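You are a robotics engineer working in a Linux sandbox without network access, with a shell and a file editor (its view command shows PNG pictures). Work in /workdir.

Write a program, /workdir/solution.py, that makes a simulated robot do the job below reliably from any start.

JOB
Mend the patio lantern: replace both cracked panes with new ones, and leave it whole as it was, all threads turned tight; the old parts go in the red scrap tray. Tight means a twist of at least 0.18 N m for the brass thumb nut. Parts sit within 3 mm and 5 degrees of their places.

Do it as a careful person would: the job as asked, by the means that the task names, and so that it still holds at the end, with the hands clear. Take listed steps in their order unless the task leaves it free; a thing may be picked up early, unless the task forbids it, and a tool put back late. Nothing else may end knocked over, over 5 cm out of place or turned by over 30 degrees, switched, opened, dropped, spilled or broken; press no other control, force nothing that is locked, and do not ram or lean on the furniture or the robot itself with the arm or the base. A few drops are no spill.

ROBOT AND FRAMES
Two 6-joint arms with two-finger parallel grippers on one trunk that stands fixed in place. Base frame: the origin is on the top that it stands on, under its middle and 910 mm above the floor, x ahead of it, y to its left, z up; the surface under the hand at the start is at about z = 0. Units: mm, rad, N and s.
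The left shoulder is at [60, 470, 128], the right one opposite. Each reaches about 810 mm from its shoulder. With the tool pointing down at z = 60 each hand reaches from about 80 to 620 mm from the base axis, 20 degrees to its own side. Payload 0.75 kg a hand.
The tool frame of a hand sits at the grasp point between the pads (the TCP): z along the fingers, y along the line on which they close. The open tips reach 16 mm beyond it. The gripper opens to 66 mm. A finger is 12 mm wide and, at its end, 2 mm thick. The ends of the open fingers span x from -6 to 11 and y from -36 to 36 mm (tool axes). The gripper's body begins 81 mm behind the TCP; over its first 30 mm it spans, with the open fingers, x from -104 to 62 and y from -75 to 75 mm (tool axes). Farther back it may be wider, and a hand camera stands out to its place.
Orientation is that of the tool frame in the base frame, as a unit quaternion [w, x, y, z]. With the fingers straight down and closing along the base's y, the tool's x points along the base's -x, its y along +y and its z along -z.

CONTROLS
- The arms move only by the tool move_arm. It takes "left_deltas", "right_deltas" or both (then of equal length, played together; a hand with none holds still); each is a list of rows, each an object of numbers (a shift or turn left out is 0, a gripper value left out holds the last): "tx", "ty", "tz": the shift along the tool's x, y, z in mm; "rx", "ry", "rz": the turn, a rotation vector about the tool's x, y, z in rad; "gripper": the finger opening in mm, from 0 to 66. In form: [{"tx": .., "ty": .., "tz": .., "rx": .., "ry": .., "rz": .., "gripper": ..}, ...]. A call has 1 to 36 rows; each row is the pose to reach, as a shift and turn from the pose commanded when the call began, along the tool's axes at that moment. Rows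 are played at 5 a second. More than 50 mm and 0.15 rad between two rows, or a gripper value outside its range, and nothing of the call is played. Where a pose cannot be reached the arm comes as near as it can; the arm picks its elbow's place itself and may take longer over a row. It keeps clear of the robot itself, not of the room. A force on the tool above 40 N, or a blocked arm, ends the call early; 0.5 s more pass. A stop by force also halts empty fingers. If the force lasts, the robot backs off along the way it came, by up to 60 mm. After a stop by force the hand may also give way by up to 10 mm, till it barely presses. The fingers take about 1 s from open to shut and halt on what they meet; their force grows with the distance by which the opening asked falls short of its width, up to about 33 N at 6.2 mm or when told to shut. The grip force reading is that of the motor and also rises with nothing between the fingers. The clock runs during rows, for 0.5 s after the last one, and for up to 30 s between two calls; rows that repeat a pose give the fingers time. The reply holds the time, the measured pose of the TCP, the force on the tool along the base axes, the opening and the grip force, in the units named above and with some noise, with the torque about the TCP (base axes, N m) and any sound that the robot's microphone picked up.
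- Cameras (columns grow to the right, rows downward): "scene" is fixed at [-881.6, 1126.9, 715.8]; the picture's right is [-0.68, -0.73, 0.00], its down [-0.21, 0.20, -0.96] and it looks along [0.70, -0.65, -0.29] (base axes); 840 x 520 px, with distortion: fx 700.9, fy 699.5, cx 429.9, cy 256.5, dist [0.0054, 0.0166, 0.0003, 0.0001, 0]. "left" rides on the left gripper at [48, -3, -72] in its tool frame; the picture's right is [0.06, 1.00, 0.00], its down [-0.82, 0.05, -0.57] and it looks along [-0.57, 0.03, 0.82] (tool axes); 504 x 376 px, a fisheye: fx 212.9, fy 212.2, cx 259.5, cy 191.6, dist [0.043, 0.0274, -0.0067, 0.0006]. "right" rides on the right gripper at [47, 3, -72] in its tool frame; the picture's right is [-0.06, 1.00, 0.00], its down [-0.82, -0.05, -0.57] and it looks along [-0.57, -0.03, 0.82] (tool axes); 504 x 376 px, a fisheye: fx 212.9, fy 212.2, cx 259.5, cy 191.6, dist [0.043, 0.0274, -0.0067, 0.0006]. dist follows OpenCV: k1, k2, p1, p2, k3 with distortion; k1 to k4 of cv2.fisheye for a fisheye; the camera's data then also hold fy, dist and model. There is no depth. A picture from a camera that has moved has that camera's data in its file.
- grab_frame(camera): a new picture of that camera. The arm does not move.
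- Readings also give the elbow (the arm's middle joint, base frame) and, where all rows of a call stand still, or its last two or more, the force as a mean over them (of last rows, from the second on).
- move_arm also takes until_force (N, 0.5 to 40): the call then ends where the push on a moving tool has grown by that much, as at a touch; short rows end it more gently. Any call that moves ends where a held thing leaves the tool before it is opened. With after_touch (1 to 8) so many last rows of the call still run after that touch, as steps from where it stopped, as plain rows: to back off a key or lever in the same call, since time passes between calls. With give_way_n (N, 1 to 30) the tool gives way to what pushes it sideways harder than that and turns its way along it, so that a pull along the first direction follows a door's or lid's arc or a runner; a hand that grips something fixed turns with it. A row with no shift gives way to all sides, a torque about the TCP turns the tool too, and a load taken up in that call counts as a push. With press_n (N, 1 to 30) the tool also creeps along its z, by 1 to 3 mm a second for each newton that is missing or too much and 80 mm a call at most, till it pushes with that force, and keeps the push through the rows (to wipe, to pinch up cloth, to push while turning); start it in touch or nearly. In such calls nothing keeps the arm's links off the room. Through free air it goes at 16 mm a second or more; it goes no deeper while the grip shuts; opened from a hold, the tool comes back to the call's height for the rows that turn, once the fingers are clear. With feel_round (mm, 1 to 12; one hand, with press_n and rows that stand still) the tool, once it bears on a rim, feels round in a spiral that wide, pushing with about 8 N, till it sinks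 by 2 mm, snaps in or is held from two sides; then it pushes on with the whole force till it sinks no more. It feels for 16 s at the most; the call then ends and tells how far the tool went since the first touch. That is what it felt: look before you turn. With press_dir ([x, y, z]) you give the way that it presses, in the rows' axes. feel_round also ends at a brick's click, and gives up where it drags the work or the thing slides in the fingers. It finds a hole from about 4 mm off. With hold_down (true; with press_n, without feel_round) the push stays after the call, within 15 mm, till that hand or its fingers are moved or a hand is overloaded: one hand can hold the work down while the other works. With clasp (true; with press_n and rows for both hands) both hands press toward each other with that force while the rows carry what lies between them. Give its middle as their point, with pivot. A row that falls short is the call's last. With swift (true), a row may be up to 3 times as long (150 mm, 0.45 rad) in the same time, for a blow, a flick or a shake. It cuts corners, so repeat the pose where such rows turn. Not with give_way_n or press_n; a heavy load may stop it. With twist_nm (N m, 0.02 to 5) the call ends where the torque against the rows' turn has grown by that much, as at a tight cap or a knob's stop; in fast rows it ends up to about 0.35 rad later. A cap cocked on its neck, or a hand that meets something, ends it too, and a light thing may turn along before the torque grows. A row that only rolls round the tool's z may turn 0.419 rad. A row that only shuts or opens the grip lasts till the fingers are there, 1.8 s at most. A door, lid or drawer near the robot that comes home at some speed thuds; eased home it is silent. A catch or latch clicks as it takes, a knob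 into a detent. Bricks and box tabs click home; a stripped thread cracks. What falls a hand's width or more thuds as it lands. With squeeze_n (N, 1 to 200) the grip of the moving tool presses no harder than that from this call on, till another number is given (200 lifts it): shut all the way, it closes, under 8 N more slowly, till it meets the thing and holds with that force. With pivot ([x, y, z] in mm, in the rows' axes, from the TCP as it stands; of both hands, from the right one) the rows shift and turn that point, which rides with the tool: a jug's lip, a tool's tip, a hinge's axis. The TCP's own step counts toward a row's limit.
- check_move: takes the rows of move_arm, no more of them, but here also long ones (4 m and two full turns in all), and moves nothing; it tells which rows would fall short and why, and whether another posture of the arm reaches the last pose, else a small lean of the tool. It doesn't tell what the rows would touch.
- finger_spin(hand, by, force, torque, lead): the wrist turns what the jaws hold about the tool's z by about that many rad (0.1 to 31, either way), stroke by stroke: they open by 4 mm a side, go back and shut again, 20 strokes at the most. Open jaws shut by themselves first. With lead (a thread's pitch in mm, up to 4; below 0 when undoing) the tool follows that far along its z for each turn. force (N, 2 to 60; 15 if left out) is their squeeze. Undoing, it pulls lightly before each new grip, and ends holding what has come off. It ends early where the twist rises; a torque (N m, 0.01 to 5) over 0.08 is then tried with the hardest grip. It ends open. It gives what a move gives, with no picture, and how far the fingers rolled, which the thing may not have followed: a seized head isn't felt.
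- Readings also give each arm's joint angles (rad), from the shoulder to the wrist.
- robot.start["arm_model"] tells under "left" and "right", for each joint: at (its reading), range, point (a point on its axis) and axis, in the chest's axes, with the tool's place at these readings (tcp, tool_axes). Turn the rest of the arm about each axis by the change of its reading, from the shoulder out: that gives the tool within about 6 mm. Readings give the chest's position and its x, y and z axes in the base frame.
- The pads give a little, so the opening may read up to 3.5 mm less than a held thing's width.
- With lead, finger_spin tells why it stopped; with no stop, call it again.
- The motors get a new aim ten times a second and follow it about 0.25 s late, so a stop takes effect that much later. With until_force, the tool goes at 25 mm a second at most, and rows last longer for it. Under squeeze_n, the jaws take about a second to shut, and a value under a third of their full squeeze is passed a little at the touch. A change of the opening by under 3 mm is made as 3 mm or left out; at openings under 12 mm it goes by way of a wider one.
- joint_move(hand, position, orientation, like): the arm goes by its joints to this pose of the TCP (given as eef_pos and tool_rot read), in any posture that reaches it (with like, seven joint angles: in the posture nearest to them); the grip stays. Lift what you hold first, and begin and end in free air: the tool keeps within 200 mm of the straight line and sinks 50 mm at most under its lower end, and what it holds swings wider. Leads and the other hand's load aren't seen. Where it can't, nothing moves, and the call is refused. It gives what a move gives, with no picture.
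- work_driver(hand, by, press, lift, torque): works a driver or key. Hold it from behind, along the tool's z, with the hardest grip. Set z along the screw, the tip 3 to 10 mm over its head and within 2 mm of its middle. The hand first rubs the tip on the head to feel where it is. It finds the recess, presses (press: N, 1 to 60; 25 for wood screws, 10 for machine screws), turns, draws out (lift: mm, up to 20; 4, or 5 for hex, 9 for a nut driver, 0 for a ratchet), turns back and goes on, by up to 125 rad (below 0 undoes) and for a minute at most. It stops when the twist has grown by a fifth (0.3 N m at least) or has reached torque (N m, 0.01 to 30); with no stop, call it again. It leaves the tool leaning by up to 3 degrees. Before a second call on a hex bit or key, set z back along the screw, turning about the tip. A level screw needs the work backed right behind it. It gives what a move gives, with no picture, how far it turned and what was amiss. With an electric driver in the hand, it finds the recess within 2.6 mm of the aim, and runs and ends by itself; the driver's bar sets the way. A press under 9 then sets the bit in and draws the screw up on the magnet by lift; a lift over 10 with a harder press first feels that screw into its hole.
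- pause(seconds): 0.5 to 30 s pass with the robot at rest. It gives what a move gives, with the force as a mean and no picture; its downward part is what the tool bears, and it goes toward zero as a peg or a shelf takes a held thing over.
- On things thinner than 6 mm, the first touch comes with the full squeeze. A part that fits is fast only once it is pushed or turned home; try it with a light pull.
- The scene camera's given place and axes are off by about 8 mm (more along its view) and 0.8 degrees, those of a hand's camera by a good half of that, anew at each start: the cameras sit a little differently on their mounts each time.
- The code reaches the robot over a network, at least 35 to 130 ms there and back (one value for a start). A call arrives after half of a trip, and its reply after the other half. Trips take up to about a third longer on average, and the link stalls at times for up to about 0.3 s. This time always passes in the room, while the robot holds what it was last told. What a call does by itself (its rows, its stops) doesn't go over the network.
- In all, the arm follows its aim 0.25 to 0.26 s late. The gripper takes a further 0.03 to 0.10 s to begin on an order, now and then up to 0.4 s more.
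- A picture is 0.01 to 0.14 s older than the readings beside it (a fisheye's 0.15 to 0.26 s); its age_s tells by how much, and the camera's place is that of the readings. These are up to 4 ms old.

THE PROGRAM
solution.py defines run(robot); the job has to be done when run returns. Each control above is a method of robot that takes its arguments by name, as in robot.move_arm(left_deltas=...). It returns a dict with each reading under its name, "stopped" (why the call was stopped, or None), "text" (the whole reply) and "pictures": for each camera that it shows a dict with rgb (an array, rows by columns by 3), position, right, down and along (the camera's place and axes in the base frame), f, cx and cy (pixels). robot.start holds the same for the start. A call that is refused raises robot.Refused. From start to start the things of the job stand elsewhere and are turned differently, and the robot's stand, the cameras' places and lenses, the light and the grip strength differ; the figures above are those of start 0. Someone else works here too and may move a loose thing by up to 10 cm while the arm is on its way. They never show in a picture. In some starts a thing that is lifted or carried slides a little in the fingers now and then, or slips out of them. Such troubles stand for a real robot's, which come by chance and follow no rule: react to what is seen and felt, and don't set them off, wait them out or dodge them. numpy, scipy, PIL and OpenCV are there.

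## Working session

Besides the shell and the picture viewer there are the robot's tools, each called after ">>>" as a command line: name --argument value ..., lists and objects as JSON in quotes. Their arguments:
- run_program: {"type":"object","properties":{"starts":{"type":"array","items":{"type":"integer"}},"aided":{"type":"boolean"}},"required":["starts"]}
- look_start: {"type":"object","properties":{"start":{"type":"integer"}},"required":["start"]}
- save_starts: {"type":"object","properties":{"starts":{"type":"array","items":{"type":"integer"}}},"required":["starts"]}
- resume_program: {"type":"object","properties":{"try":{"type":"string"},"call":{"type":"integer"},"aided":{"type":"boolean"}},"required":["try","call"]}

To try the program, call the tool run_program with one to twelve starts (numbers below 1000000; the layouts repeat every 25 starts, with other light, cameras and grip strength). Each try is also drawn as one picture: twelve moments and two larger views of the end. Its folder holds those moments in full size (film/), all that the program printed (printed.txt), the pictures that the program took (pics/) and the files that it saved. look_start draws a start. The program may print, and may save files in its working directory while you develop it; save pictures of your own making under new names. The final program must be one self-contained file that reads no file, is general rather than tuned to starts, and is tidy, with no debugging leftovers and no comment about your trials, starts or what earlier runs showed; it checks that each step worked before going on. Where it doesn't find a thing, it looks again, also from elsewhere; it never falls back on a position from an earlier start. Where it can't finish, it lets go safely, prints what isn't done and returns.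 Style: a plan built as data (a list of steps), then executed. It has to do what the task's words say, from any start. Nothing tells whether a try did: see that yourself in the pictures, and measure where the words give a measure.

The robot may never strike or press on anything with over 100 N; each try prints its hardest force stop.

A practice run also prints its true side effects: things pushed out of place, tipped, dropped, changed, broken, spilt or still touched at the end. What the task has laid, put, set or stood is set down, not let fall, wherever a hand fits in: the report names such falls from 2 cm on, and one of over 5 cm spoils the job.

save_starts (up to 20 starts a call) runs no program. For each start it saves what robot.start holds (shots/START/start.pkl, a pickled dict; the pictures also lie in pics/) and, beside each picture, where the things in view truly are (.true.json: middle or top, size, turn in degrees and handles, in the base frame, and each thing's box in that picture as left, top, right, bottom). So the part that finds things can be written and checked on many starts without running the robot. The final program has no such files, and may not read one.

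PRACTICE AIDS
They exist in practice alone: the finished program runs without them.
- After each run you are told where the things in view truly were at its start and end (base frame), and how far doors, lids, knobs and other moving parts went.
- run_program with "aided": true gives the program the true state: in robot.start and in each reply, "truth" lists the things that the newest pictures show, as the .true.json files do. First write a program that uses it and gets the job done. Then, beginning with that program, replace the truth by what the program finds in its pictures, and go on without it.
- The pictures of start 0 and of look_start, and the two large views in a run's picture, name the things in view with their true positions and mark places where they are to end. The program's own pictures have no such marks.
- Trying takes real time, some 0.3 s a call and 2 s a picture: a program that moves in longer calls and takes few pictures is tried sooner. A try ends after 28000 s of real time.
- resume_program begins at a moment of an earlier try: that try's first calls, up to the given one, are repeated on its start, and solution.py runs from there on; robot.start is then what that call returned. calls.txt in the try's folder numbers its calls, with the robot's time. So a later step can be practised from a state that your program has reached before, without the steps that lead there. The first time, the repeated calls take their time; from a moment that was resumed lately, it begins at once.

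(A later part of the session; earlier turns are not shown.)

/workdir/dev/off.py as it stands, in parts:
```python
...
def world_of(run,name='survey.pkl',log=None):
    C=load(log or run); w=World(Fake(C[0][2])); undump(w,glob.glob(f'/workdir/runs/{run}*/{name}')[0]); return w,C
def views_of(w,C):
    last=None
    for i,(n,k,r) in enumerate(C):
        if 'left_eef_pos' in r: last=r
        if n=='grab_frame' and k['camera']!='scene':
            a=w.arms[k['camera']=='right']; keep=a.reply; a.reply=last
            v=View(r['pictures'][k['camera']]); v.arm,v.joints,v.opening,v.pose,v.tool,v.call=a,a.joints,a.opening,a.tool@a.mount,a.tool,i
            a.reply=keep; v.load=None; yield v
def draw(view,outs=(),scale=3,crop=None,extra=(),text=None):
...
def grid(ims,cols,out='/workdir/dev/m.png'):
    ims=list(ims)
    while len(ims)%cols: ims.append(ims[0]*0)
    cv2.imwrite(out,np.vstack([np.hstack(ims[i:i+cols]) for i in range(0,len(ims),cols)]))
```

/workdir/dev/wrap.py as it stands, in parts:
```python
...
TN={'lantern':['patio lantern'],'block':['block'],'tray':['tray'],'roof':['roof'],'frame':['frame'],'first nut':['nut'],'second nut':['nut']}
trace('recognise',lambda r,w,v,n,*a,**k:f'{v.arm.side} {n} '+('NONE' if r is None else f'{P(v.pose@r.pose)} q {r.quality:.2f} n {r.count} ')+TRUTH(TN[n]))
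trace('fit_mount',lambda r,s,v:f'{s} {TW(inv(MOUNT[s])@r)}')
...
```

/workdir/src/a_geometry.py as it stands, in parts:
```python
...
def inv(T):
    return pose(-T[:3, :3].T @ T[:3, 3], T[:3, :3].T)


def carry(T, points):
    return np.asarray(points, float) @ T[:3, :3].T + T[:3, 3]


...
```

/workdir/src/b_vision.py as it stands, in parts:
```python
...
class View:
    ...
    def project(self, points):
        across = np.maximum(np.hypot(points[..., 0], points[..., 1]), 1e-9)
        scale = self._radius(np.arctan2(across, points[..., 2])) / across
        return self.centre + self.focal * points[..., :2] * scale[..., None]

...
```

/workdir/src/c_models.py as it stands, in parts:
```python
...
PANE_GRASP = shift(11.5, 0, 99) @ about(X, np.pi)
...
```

View /workdir/runs/024_start12/film.png

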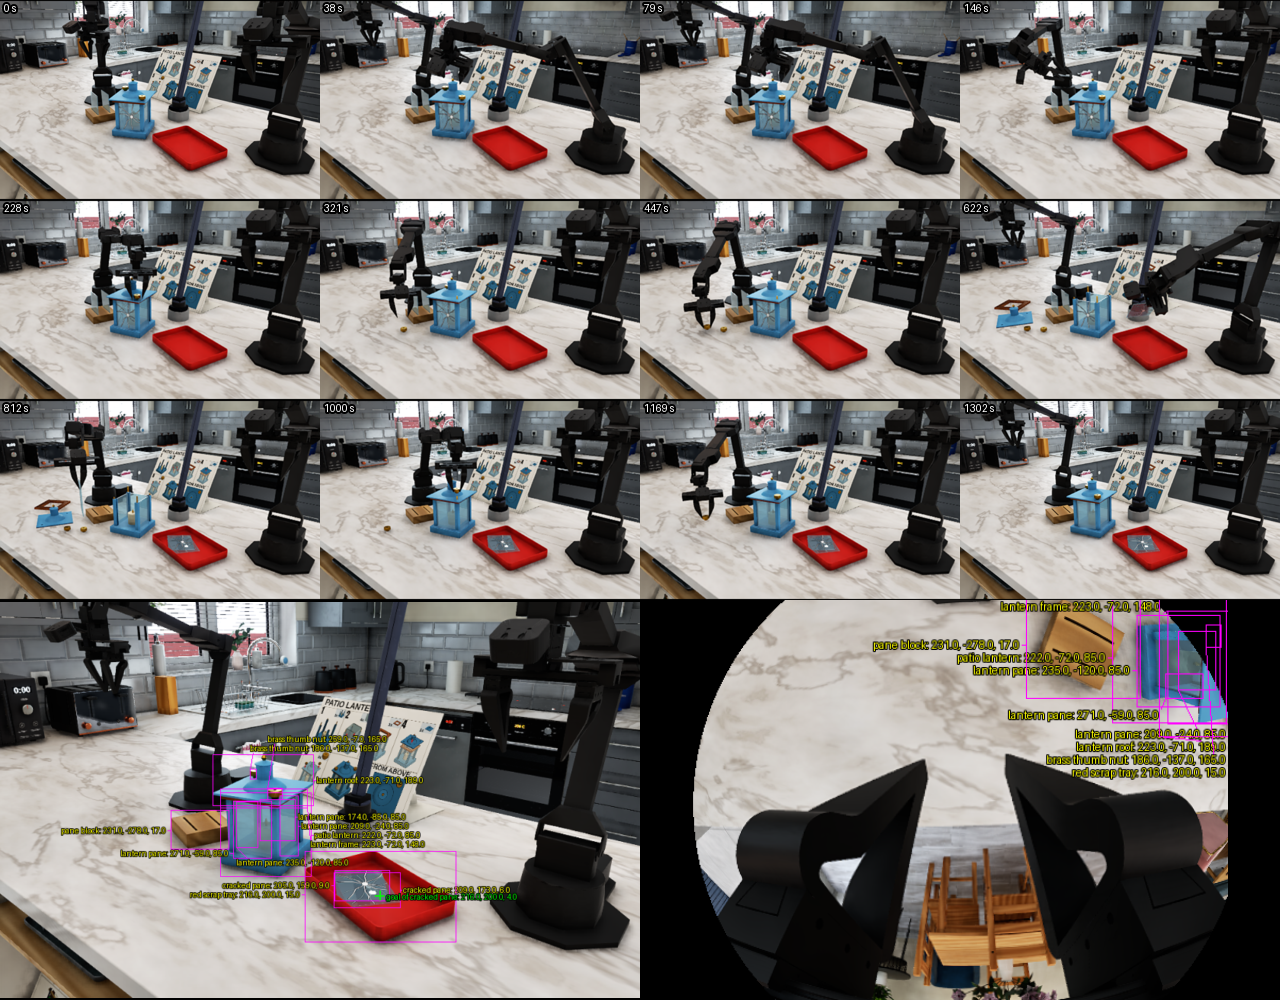

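```bash
cd /workdir; cut -c1-190 runs/024_start12/out.txt | sed 's/<patio lantern/</; s/brass thumb //g; s/recognise/rec/' | grep -v comes_free | head -150
```

```text
=== STEP 3 call 93 t 207: take off the first nut
[98 t219] rec right lantern (220.5,-73.2,0.2 yaw 14.8 tilt 0.4) q 0.99 n 137 < [224.0, -72.0, 85.0] 15.0 0> 
[99 t222] approach right lantern at (258.1,-8.0,175.3 yaw -89.5 tilt 0.0) err [ 0.07  0.47  0.24 -0.06  0.03 -0.02] q [ 1.17  0.53  0.98 -0.    1.6   2.74] 
[129 t293] seize right first nut F [-1.3 -3.  -2. ] o 23.2 
[136 t309] measure_load first nut in hand [-0.89 -0.17 17.45 -0.18 -0.05  0.  ] 
[138 t312] descend z 22.4 lag 0.4 xy [ 0.39 -0.81] F [1.3 0.3 1.5] o 23.2 
[139 t312] descend z 19.4 lag 0.7 xy [ 0.6  -0.11] F [0.9 0.5 1.5] o 23.2 
[140 t314] descend z 16.4 lag 1.7 xy [ 0.2  -0.31] F [-0.4 -0.5  8.9] o 23.2 
[141 t314] descend z 13.4 lag 4.6 xy [ 0.21 -0.32] F [-1.6 -3.3 14.9] o 23.2 
[141 t314] touch_down 0.6 at (370.3,-210.4,0.6 yaw 60.0 tilt 0.5) 
[146 t322] rec right first nut (369.9,-210.8,2.1 yaw 60.0 tilt 0.0) q 1.00 n 39 <nut [187.0, -136.0, 165.0] 15.0 0> <nut [373.0, -210.0, 9.0] -98.0 0> 
=== STEP 4 call 146 t 322: take off the second nut
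[153 t340] rec right lantern (220.9,-72.6,0.3 yaw 14.6 tilt 0.2) q 0.98 n 198 < [224.0, -72.0, 85.0] 15.0 0> 
[154 t343] approach right lantern at (183.3,-136.1,176.0 yaw -86.9 tilt 0.0) err [ 0.51  0.22 -0.65 -0.11  0.16  0.03] q [ 1.22  0.    1.75 -0.    1.37  2.74] 
[193 t429] seize right second nut F [-0.3 -0.9 -2.6] o 23.2 
[200 t445] measure_load second nut in hand [-0.03 -0.11 18.68 -0.03  0.35  0.  ] 
[202 t448] descend z 23.7 lag 0.5 xy [-1.12 -0.14] F [1.3 0.4 2. ] o 23.2 
[203 t449] descend z 20.7 lag -0.3 xy [-0.71  0.45] F [1.2 1.2 1.4] o 23.2 
[204 t450] descend z 17.7 lag 2.0 xy [-0.81  0.06] F [-0.4  0.5 12.2] o 23.2 
[205 t451] descend z 14.7 lag 4.8 xy [-0.71  0.15] F [-4.2 -3.3 17.3] o 23.2 
[205 t451] touch_down 0.8 at (409.2,-269.8,0.8 yaw 60.0 tilt 0.2) 
[210 t459] rec right second nut (408.3,-269.9,2.0 yaw 60.0 tilt 0.0) q 1.00 n 38 <nut [411.0, -269.0, 9.0] -142.0 0> <nut [373.0, -210.0, 9.0] -98.0 0> 
=== STEP 5 call 210 t 459: take off the roof
[217 t473] rec right lantern (221.8,-71.9,-0.2 yaw 14.7 tilt 0.3) q 1.00 n 195 < [224.0, -72.0, 85.0] 15.0 0> 
[224 t485] approach right lantern at (221.2,-71.4,195.8 yaw 59.7 tilt 0.0) err [0.17 0.05 0.09 0.1  0.19 0.06] q [ 1.19  0.24  1.36 -0.    1.52  0.16] 
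[225 t486] seize right roof F [-0.3 -1.2  0.3] o 33.2 
[233 t504] measure_load roof in hand [ 0.49 -0.14 42.36  0.35 -0.09 45.04] 
[235 t507] descend z 47.4 lag 0.6 xy [-1.26  0.24] F [ 0.7 -0.1  0. ] o 33.2 
[236 t508] descend z 44.4 lag -0.3 xy [-1.55  0.25] F [0.7 0.4 1.7] o 33.2 
[237 t509] descend z 41.4 lag 2.3 xy [-1.44  0.25] F [-3.2  0.  12.1] o 33.2 
[237 t509] touch_down 1.3 at (378.6,-419.8,1.3 yaw -30.0 tilt 0.0) 
[242 t517] rec right roof (378.8,-419.8,1.6 yaw -30.0 tilt 0.2) q 1.00 n 192 <lantern roof [382.0, -419.0, 36.0] -29.0 0> 
=== STEP 6 call 242 t 517: take off the frame
[246 t525] rec right lantern (222.4,-71.4,0.2 yaw 14.6 tilt 0.5) q 0.69 n 322 < [224.0, -72.0, 85.0] 15.0 0> (1.7s)
[248 t531] approach right lantern at (234.5,-123.0,158.7 yaw 14.6 tilt 0.0) err [ 0.37 -0.61 -0.45  0.21 -0.04 -0.  ] q [ 1.11  0.12  1.66 -0.01  1.34  0.86] (1.8s)
[249 t533] seize right frame F [0.5 3.  2.4] o 21.6 
[255 t547] measure_load frame in hand [-0.26 53.03 16.06  0.05 -0.31 -0.01] 
[257 t550] descend z 23.0 lag 0.2 xy [-1.12  1.52] F [-0.8 -0.6  1. ] o 21.6 
[258 t551] descend z 20.0 lag -0.4 xy [-1.71  1.81] F [-0.3 -1.4  1.1] o 21.6 
[259 t552] descend z 17.0 lag 0.4 xy [-0.73  0.79] F [ 0.9 -0.5  5.1] o 21.6 
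[260 t553] descend z 14.0 lag 2.6 xy [-0.61  0.9 ] F [-0.7  3.1 18.1] o 21.6 
[260 t553] touch_down 0.6 at (289.4,-599.0,0.8 yaw -59.8 tilt 0.3) 
[265 t560] rec right frame (289.6,-599.2,1.5 yaw -59.9 tilt 0.7) q 1.00 n 270 <lantern frame [294.0, -597.0, 5.0] -59.0 0> 
=== STEP 7 call 265 t 560: scrap the first cracked pane
[268 t566] rec left tray (216.2,199.8,-1.8 yaw 70.4 tilt 0.2) q 0.95 n 155 <red scrap tray [216.0, 200.0, 15.0] 71.0 0> <lolly stand tray [430.0, -420.0, -212.0] 180.0 0> 
[272 t577] rec right lantern (222.4,-71.9,1.1 yaw 14.5 tilt 0.2) q 0.87 n 193 < [224.0, -72.0, 85.0] 15.0 0> 
[273 t580] approach right lantern at (223.3,-122.9,128.2 yaw 14.5 tilt 0.0) err [-0.1   0.25  1.23  0.09  0.14  0.13] q [ 1.14  0.13  1.75 -0.    1.24  0.89] 
[274 t581] seize right pane F [0.8 0.3 0.7] o 1.8 
[280 t606] seize left pane F [ 4.2 -2.3  2.2] o 1.8 
[287 t626] descend z 79.2 lag -0.3 xy [-0.    0.16] F [-0.2  0.   1.4] o 1.8 
[288 t627] descend z 76.2 lag -0.7 xy [-0.19  0.16] F [ 0.7 -0.2  1.8] o 1.8 
[289 t628] descend z 73.2 lag 1.0 xy [ 0.04 -0.35] F [0.4 0.  4.3] o 1.8 
[290 t629] descend z 70.2 lag 2.3 xy [ 0.11 -0.38] F [ 2.2 -0.1  5.9] o 1.8 
[290 t629] touch_down 0.3 at (164.9,119.2,1.5 yaw 145.2 tilt 45.2) 
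=== STEP 8 call 294 t 642: scrap the second cracked pane
[297 t648] rec left tray (216.6,200.0,-3.3 yaw 70.5 tilt 0.1) q 0.96 n 148 <red scrap tray [216.0, 200.0, 15.0] 71.0 0> 
[301 t658] rec right lantern (221.1,-71.2,0.8 yaw 14.7 tilt 0.1) q 0.94 n 242 < [224.0, -72.0, 85.0] 15.0 0> 
[303 t662] approach right lantern at (272.2,-69.9,127.8 yaw 104.7 tilt 0.0) err [-0.1   0.61 -0.55 -0.03  0.12 -0.13] q [ 1.09  0.35  1.43 -0.    1.34 -0.73] 
[304 t664] seize right pane F [0.5 1.3 0.2] o 1.8 
[311 t688] seize left pane F [ 0.4 -0.7  0.1] o 1.8 
[318 t710] descend z 80.7 lag -0.6 xy [-0.15  0.41] F [0.3 0.4 2.1] o 1.8 
[319 t711] descend z 77.7 lag 0.0 xy [ 0.19 -0.1 ] F [1.9 0.8 2.1] o 1.8 
[320 t712] descend z 74.7 lag 1.1 xy [ 0.71 -0.7 ] F [0.9 0.9 4.1] o 1.8 
[321 t712] descend z 71.7 lag 2.9 xy [ 0.76 -1.1 ] F [1.4 0.7 5.8] o 1.8 
[321 t712] touch_down 0.9 at (162.4,131.3,4.7 yaw 130.9 tilt 45.1) 
=== STEP 9 call 325 t 725: fit the first new pane
[328 t730] rec right block (228.3,-278.3,0.4 yaw 71.0 tilt 0.1) q 1.00 n 81 <pane block [231.0, -279.0, 17.0] 71.0 0> 
[332 t737] approach right block at (200.9,-281.0,107.3 yaw 71.0 tilt 0.0) err [ 0.09  0.43  0.28  0.16 -0.09  0.22] q [ 0.94 -0.32  2.32 -0.01  1.11 -0.29] 
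[333 t738] seize right pane F [0.2 0.7 0.6] o 1.8 
[338 t750] measure_pane 0.0 [ 0.07 -1.55 -0.06  0.17  0.04 -0.06] 
[342 t757] rec right lantern (221.2,-72.1,-0.1 yaw 14.8 tilt 0.2) q 0.85 n 146 < [224.0, -72.0, 85.0] 15.0 0> 
[348 t766] descend z 245.7 lag -1.8 xy [-0.67 -0.97] F [1.8 6.5 2.6] o 1.8 
[349 t767] descend z 240.0 lag -0.9 xy [-0.05 -0.26] F [1.8 3.2 2.7] o 1.8 
[350 t768] descend z 239.5 lag -0.2 xy [ 1.08 -0.05] F [2.9 5.1 2. ] o 1.8 
[351 t769] descend z 235.0 lag -1.4 xy [ 0.9  -0.23] F [3.1 4.  2.8] o 1.8 
[352 t770] descend z 231.7 lag -0.6 xy [ 0.81 -0.61] F [2.6 2.4 2.7] o 1.8 
[353 t772] descend z 223.0 lag 0.2 xy [-0.04 -0.82] F [-2.7 -4.9 -2.3] o 1.8 
[354 t774] descend z 209.0 lag 0.4 xy [-0.13 -1.28] F [1.3 0.5 2.2] o 1.8 
[355 t775] descend z 174.0 lag 0.1 xy [ 0.23 -0.89] F [-0.4  0.2  2.1] o 1.8 
[356 t777] descend z 139.0 lag 0.6 xy [ 0.49 -1.01] F [ 0.3 -0.8  3.3] o 1.8 
[358 t779] descend z 134.0 lag 0.2 xy [ 0.4  -1.09] F [ 0.4 -0.5  2.4] o 1.8 
[359 t780] descend z 131.0 lag 0.3 xy [ 0.6  -1.09] F [ 0.2 -1.8  2.9] o 1.8 
[360 t781] descend z 128.0 lag -0.0 xy [ 0.71 -1.19] F [-0.4  0.6  2. ] o 1.8 
[361 t782] descend z 125.0 lag 1.3 xy [ 0.41 -1.27] F [-0.4  0.3 10.9] o 1.8 
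[362 t783] descend z 122.0 lag 4.1 xy [ 0.41 -1.17] F [ 1.1 -0.4 18. ] o 1.8 
[362 t783] touch_down -0.9 at (234.5,-121.1,27.2 yaw -165.3 tilt 0.2) 
=== STEP 10 call 365 t 789: fit the second new pane
[369 t797] rec right block (228.3,-277.7,0.9 yaw 70.9 tilt 0.1) q 1.00 n 81 <pane block [231.0, -279.0, 17.0] 71.0 0> 
[372 t803] approach right block at (248.2,-296.8,107.8 yaw 70.9 tilt 0.0) err [ 0.06  0.08 -0.01 -0.06 -0.07  0.19] q [ 0.75 -0.25  2.26 -0.    1.11 -0.48] 
[373 t804] seize right pane F [ 1.9 -0.4 -0.3] o 1.8 
[377 t813] measure_pane 0.0 [-0.16  0.28  0.1  -0.19  0.03 -0.04] 
[380 t817] rec right lantern (221.1,-70.9,0.3 yaw 14.7 tilt 0.1) q 0.74 n 110 < [224.0, -72.0, 85.0] 15.0 0> 
[382 t820] descend z 246.2 lag 0.5 xy [0.05 0.2 ] F [4.4 7.7 2.6] o 1.8 
[383 t822] descend z 240.5 lag -0.5 xy [0.06 0.52] F [4.  7.7 2.7] o 1.8 
[384 t823] descend z 240.0 lag -0.2 xy [-0.66  0.77] F [3.  9.1 2.4] o 1.8 
[385 t824] descend z 235.5 lag 0.2 xy [-0.77  0.49] F [3.9 8.6 3.1] o 1.8 
[386 t825] descend z 232.2 lag 0.4 xy [-0.88  0.31] F [1.1 4.4 1. ] o 1.8 
[387 t827] descend z 223.5 lag 1.7 xy [-0.03 -0.4 ] F [-2.8 -5.4 -2.8] o 1.8 
[388 t828] descend z 209.5 lag 1.3 xy [-0.11 -0.66] F [4.  9.1 3.4] o 1.8 
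[389 t830] descend z 174.5 lag 1.6 xy [-0.05 -0.46] F [0.2 0.6 2. ] o 1.8 
[390 t832] descend z 139.5 lag 0.5 xy [0.32 0.41] F [-0.6  0.5  2.2] o 1.8 
[392 t834] descend z 134.5 lag 1.1 xy [0.02 0.63] F [0.5 0.4 2.6] o 1.8 
[393 t835] descend z 131.5 lag 0.2 xy [-0.48 -0.06] F [0.6 1.  2.2] o 1.8 
[394 t836] descend z 128.5 lag 0.8 xy [0.03 0.24] F [0.  0.2 2.3] o 1.8 
[395 t837] descend z 125.5 lag 1.3 xy [-0.36 -0.35] F [1.4 0.4 9.1] o 1.8 
[396 t838] descend z 122.5 lag 4.1 xy [ 0.54 -0.05] F [ 0.4  2.6 17.4] o 1.8 
[396 t838] touch_down -0.9 at (270.2,-58.3,27.6 yaw -75.3 tilt 0.3) 
=== STEP 11 call 399 t 844: put back the frame
[403 t852] rec right frame (289.3,-598.2,1.4 yaw -59.9 tilt 0.6) q 1.00 n 278 <lantern frame [294.0, -597.0, 5.0] -59.0 0> 
[405 t857] approach right frame at (262.7,-552.3,16.9 yaw 30.1 tilt 0.0) err [ 0.58  0.38 -0.19  0.21 -0.11  0.15] q [-0.38 -0.17  2.55 -0.    0.73 -0.9 ] 
[406 t859] seize right frame F [-1.6  1.  -0.1] o 21.6 
[412 t872] rec right lantern (221.1,-71.8,1.2 yaw 15.1 tilt 0.3) q 0.70 n 46 < [224.0, -72.0, 85.0] 15.0 0> 
[414 t874] measure_load frame in hand [  0.26 -53.06  15.82  -0.39  -0.36  89.92] 
[419 t881] descend z 188.5 lag 1.1 xy [0.32 0.62] F [0.2 0.7 1. ] o 21.6 
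[420 t882] descend z 183.5 lag 0.1 xy [-0.18  0.34] F [0.4 0.5 0.2] o 21.6 
[421 t883] descend z 180.0 lag 1.7 xy [-0.07  0.14] F [0.1 1.5 0.2] o 21.6 
[422 t885] descend z 170.0 lag 0.1 xy [-0.26  0.88] F [-0.2  1.3  1.1] o 21.6 
[423 t886] descend z 163.5 lag 1.5 xy [-0.25  1.19] F [-1.7  0.4  2.9] o 21.6 
[424 t888] descend z 158.5 lag 0.1 xy [-0.35  0.41] F [0.8 0.4 4.8] o 21.6 
=== STEP 12 call 427 t 894: put back the roof
[430 t898] rec right lantern (222.2,-71.8,0.1 yaw 14.9 tilt 0.3) q 0.71 n 331 < [224.0, -72.0, 85.0] 15.0 0> (1.6s)
[434 t907] rec right roof (378.6,-419.8,1.7 yaw -29.9 tilt 0.2) q 1.00 n 191 <lantern roof [382.0, -419.0, 36.0] -29.0 0> 
[441 t919] approach right roof at (378.6,-419.8,44.7 yaw 15.1 tilt 0.0) err [-0.12 -0.16 -0.75  0.01 -0.02 -0.09] q [ 0.16  0.07  2.14 -0.    0.91 -0.1 ] 
[442 t920] seize right roof F [-0.7 -1.2 -0.1] o 33.2 
[450 t938] measure_load roof in hand [ 0.24 -0.12 43.87  0.02 -0.1  45.13] 
[460 t952] descend z 215.5 lag 0.9 xy [0.19 0.27] F [ 1.5  5.1 -0.5] o 33.2 
[461 t954] descend z 210.5 lag 0.1 xy [0.3  0.49] F [ 1.6  5.1 -0.2] o 33.2 
[462 t954] descend z 207.0 lag -1.7 xy [0.4 0.5] F [ 2.5  6.3 -0.7] o 33.2 
[463 t956] descend z 200.5 lag 0.5 xy [0.61 0.81] F [ 1.2  3.1 -0.4] o 33.2 
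[464 t957] descend z 195.5 lag 1.7 xy [0.42 0.72] F [0.8 4.7 9.1] o 33.2 
=== STEP 13 call 467 t 963: put back the first nut
[474 t977] rec right first nut (369.4,-210.7,2.9 yaw 60.0 tilt 0.0) q 1.00 n 39 <nut [411.0, -269.0, 9.0] -142.0 0> <nut [373.0, -210.0, 9.0] -98.0 0> 
[475 t981] approach right first nut at (369.4,-210.7,21.4 yaw 15.0 tilt 0.0) err [ 0.56 -0.43 -0.24  0.1  -0.05 -0.06] q [ 0.7   0.34  1.84 -0.01  0.94  0.45] 
[476 t982] seize right first nut F [-0.7 -0.2 -0.5] o 23.2 
[483 t999] rec right lantern (220.6,-71.7,0.1 yaw 14.6 tilt 0.2) q 1.00 n 70 < [224.0, -72.0, 85.0] 15.0 0> 
[485 t1000] measure_load first nut in hand [ -0.95  -0.16  20.45  -0.24   0.91 -44.94] 
[495 t1015] descend z 191.8 lag -2.1 xy [ 0.2  -0.09] F [3.9 9.9 2.6] o 23.2 
[496 t1016] descend z 186.8 lag -2.1 xy [-0.29  0.03] F [ 3.7 10.2  2.3] o 23.2 
[497 t1017] descend z 184.3 lag 0.2 xy [-0.19 -0.07] F [ 0.7  2.4 -0.5] o 23.2 
[498 t1018] descend z 179.3 lag 4.2 xy [-0.29 -0.26] F [3.6 8.5 5.5] o 23.2 
=== STEP 14 call 501 t 1024: tighten the first nut
[504 t1027] rec right lantern (224.8,-70.6,1.5 yaw 16.1 tilt 1.5) q 0.87 n 94 < [224.0, -72.0, 85.0] 15.0 0> 
[507 t1032] approach right lantern at (256.9,-8.2,183.7 yaw -134.2 tilt 0.0) err [ 0.42  0.38 -0.16 -0.    0.09 -0.04] q [ 1.17  0.53  0.95 -0.    1.63 -2.77] 
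[509 t1037] resisting_twist 0.04 q5 2.71 
[521 t1058] resisting_twist 0.03 q5 2.71 
[528 t1073] resisting_twist 0.02 q5 2.70 
[534 t1086] resisting_twist 0.00 q5 2.70 
[540 t1098] resisting_twist 0.08 q5 2.70 
[550 t1116] resisting_twist 0.08 q5 2.71 
   # 559 move_arm ['stopped in row 15 (right hand): the torque grew by the amount asked; the commanded pose is now the measured one']
```

```bash
cd /workdir && cut -c1-170 runs/024_start12/out.txt | sed 's/<patio lantern/</; s/brass thumb //g; s/recognise/rec/' | grep -v comes_free | tail -n +151; cat runs/024_start12/printed.txt | tail -5 | cut -c1-300; cat > dev/t26.py <<'E'
exec(open('/workdir/dev/off.py').read())
w,C=world_of('024','step9.pkl'); V={v.call+93:v for v in views_of(w,C)}; a=w.arms[1]
print(list(V))
ims=[]
for c in (338,342,377,380):
    v=V[c]; T=inv(a.mount)@inv(PANE_GRASP)
    pts=carry(T,[(46.5,y,z) for y in (-1.5,1.5) for z in (0,113)]+[(41.5,0,0),(51.5,0,0)])
    ims.append(draw(v,(),6,(225,30,285,150),extra=v.project(pts)))
grid(ims,4)
E
python3 dev/t26.py
```

```text
[565 t1142] resisting_twist 0.33 q5 -2.72 
[566 t1143] resisting_twist 0.39 q5 -2.68 
=== STEP 15 call 568 t 1147: put back the second nut
[572 t1158] rec right second nut (408.0,-270.4,3.1 yaw 60.0 tilt 0.0) q 1.00 n 40 <nut [411.0, -269.0, 9.0] -142.0 0> <nut [259.0, -7.0, 165
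[575 t1164] approach right second nut at (408.0,-270.4,21.6 yaw 60.0 tilt 0.0) err [ 0.25  0.15 -0.43 -0.08  0.05 -0.25] q [ 0.53  0.33  1.85 -0.    0.94 -0.52] 
[576 t1166] seize right second nut F [-0.7  0.2 -0.2] o 23.2 
[583 t1182] rec right lantern (221.1,-71.8,0.4 yaw 15.4 tilt 0.3) q 1.00 n 142 < [223.0, -72.0, 85.0] 16.0 0> 
[585 t1183] measure_load second nut in hand [-0.88 -0.08 20.27 -0.05  0.46  0.35] 
[589 t1189] descend z 192.3 lag -0.2 xy [-0.28 -0.7 ] F [0.2 0.  2.3] o 23.2 
[590 t1190] descend z 187.3 lag -0.2 xy [-0.17 -0.29] F [0.2 0.4 1.6] o 23.2 
[591 t1191] descend z 184.8 lag 0.4 xy [-0.36  0.22] F [-1.1  0.6  1.5] o 23.2 
[592 t1192] descend z 179.8 lag 4.6 xy [-0.66 -0.28] F [-1.6  0.1 17.4] o 23.2 
=== STEP 16 call 595 t 1198: tighten the second nut
[598 t1201] rec right lantern (221.8,-71.2,0.1 yaw 15.2 tilt 0.4) q 0.63 n 166 < [223.0, -72.0, 85.0] 16.0 0> 
[600 t1206] approach right lantern at (183.7,-135.5,180.4 yaw -133.0 tilt 0.0) err [ 0.41  0.52 -0.25 -0.06  0.1  -0.33] q [ 1.22  0.    1.73 -0.01  1.38 -2.74] 
[602 t1210] resisting_twist 0.08 q5 2.74 
[606 t1220] resisting_twist 0.03 q5 2.74 
[612 t1233] resisting_twist 0.05 q5 2.73 
[617 t1244] resisting_twist 0.07 q5 2.74 
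[621 t1253] resisting_twist 0.02 q5 2.73 
[625 t1263] resisting_twist 0.05 q5 2.73 
   # 633 move_arm ['stopped in row 15 (right hand): the torque grew by the amount asked; the commanded pose is now the measured one']
[639 t1287] resisting_twist 0.33 q5 -2.69 
[640 t1288] resisting_twist 0.31 q5 -2.64 
=== STEP 17 call 642 t 1292: walk the lantern home
[642 t1292] plan_walk [] 
=== STEP 18 call 642 t 1292: clear the hands
=== END call 644 t 1302
[98, 136, 146, 153, 200, 210, 217, 233, 242, 246, 255, 265, 268, 272, 297, 301, 328, 338, 342, 369, 377, 380, 403, 412, 414, 430, 434, 450, 474, 483, 485, 504, 572, 583, 585, 598]
```

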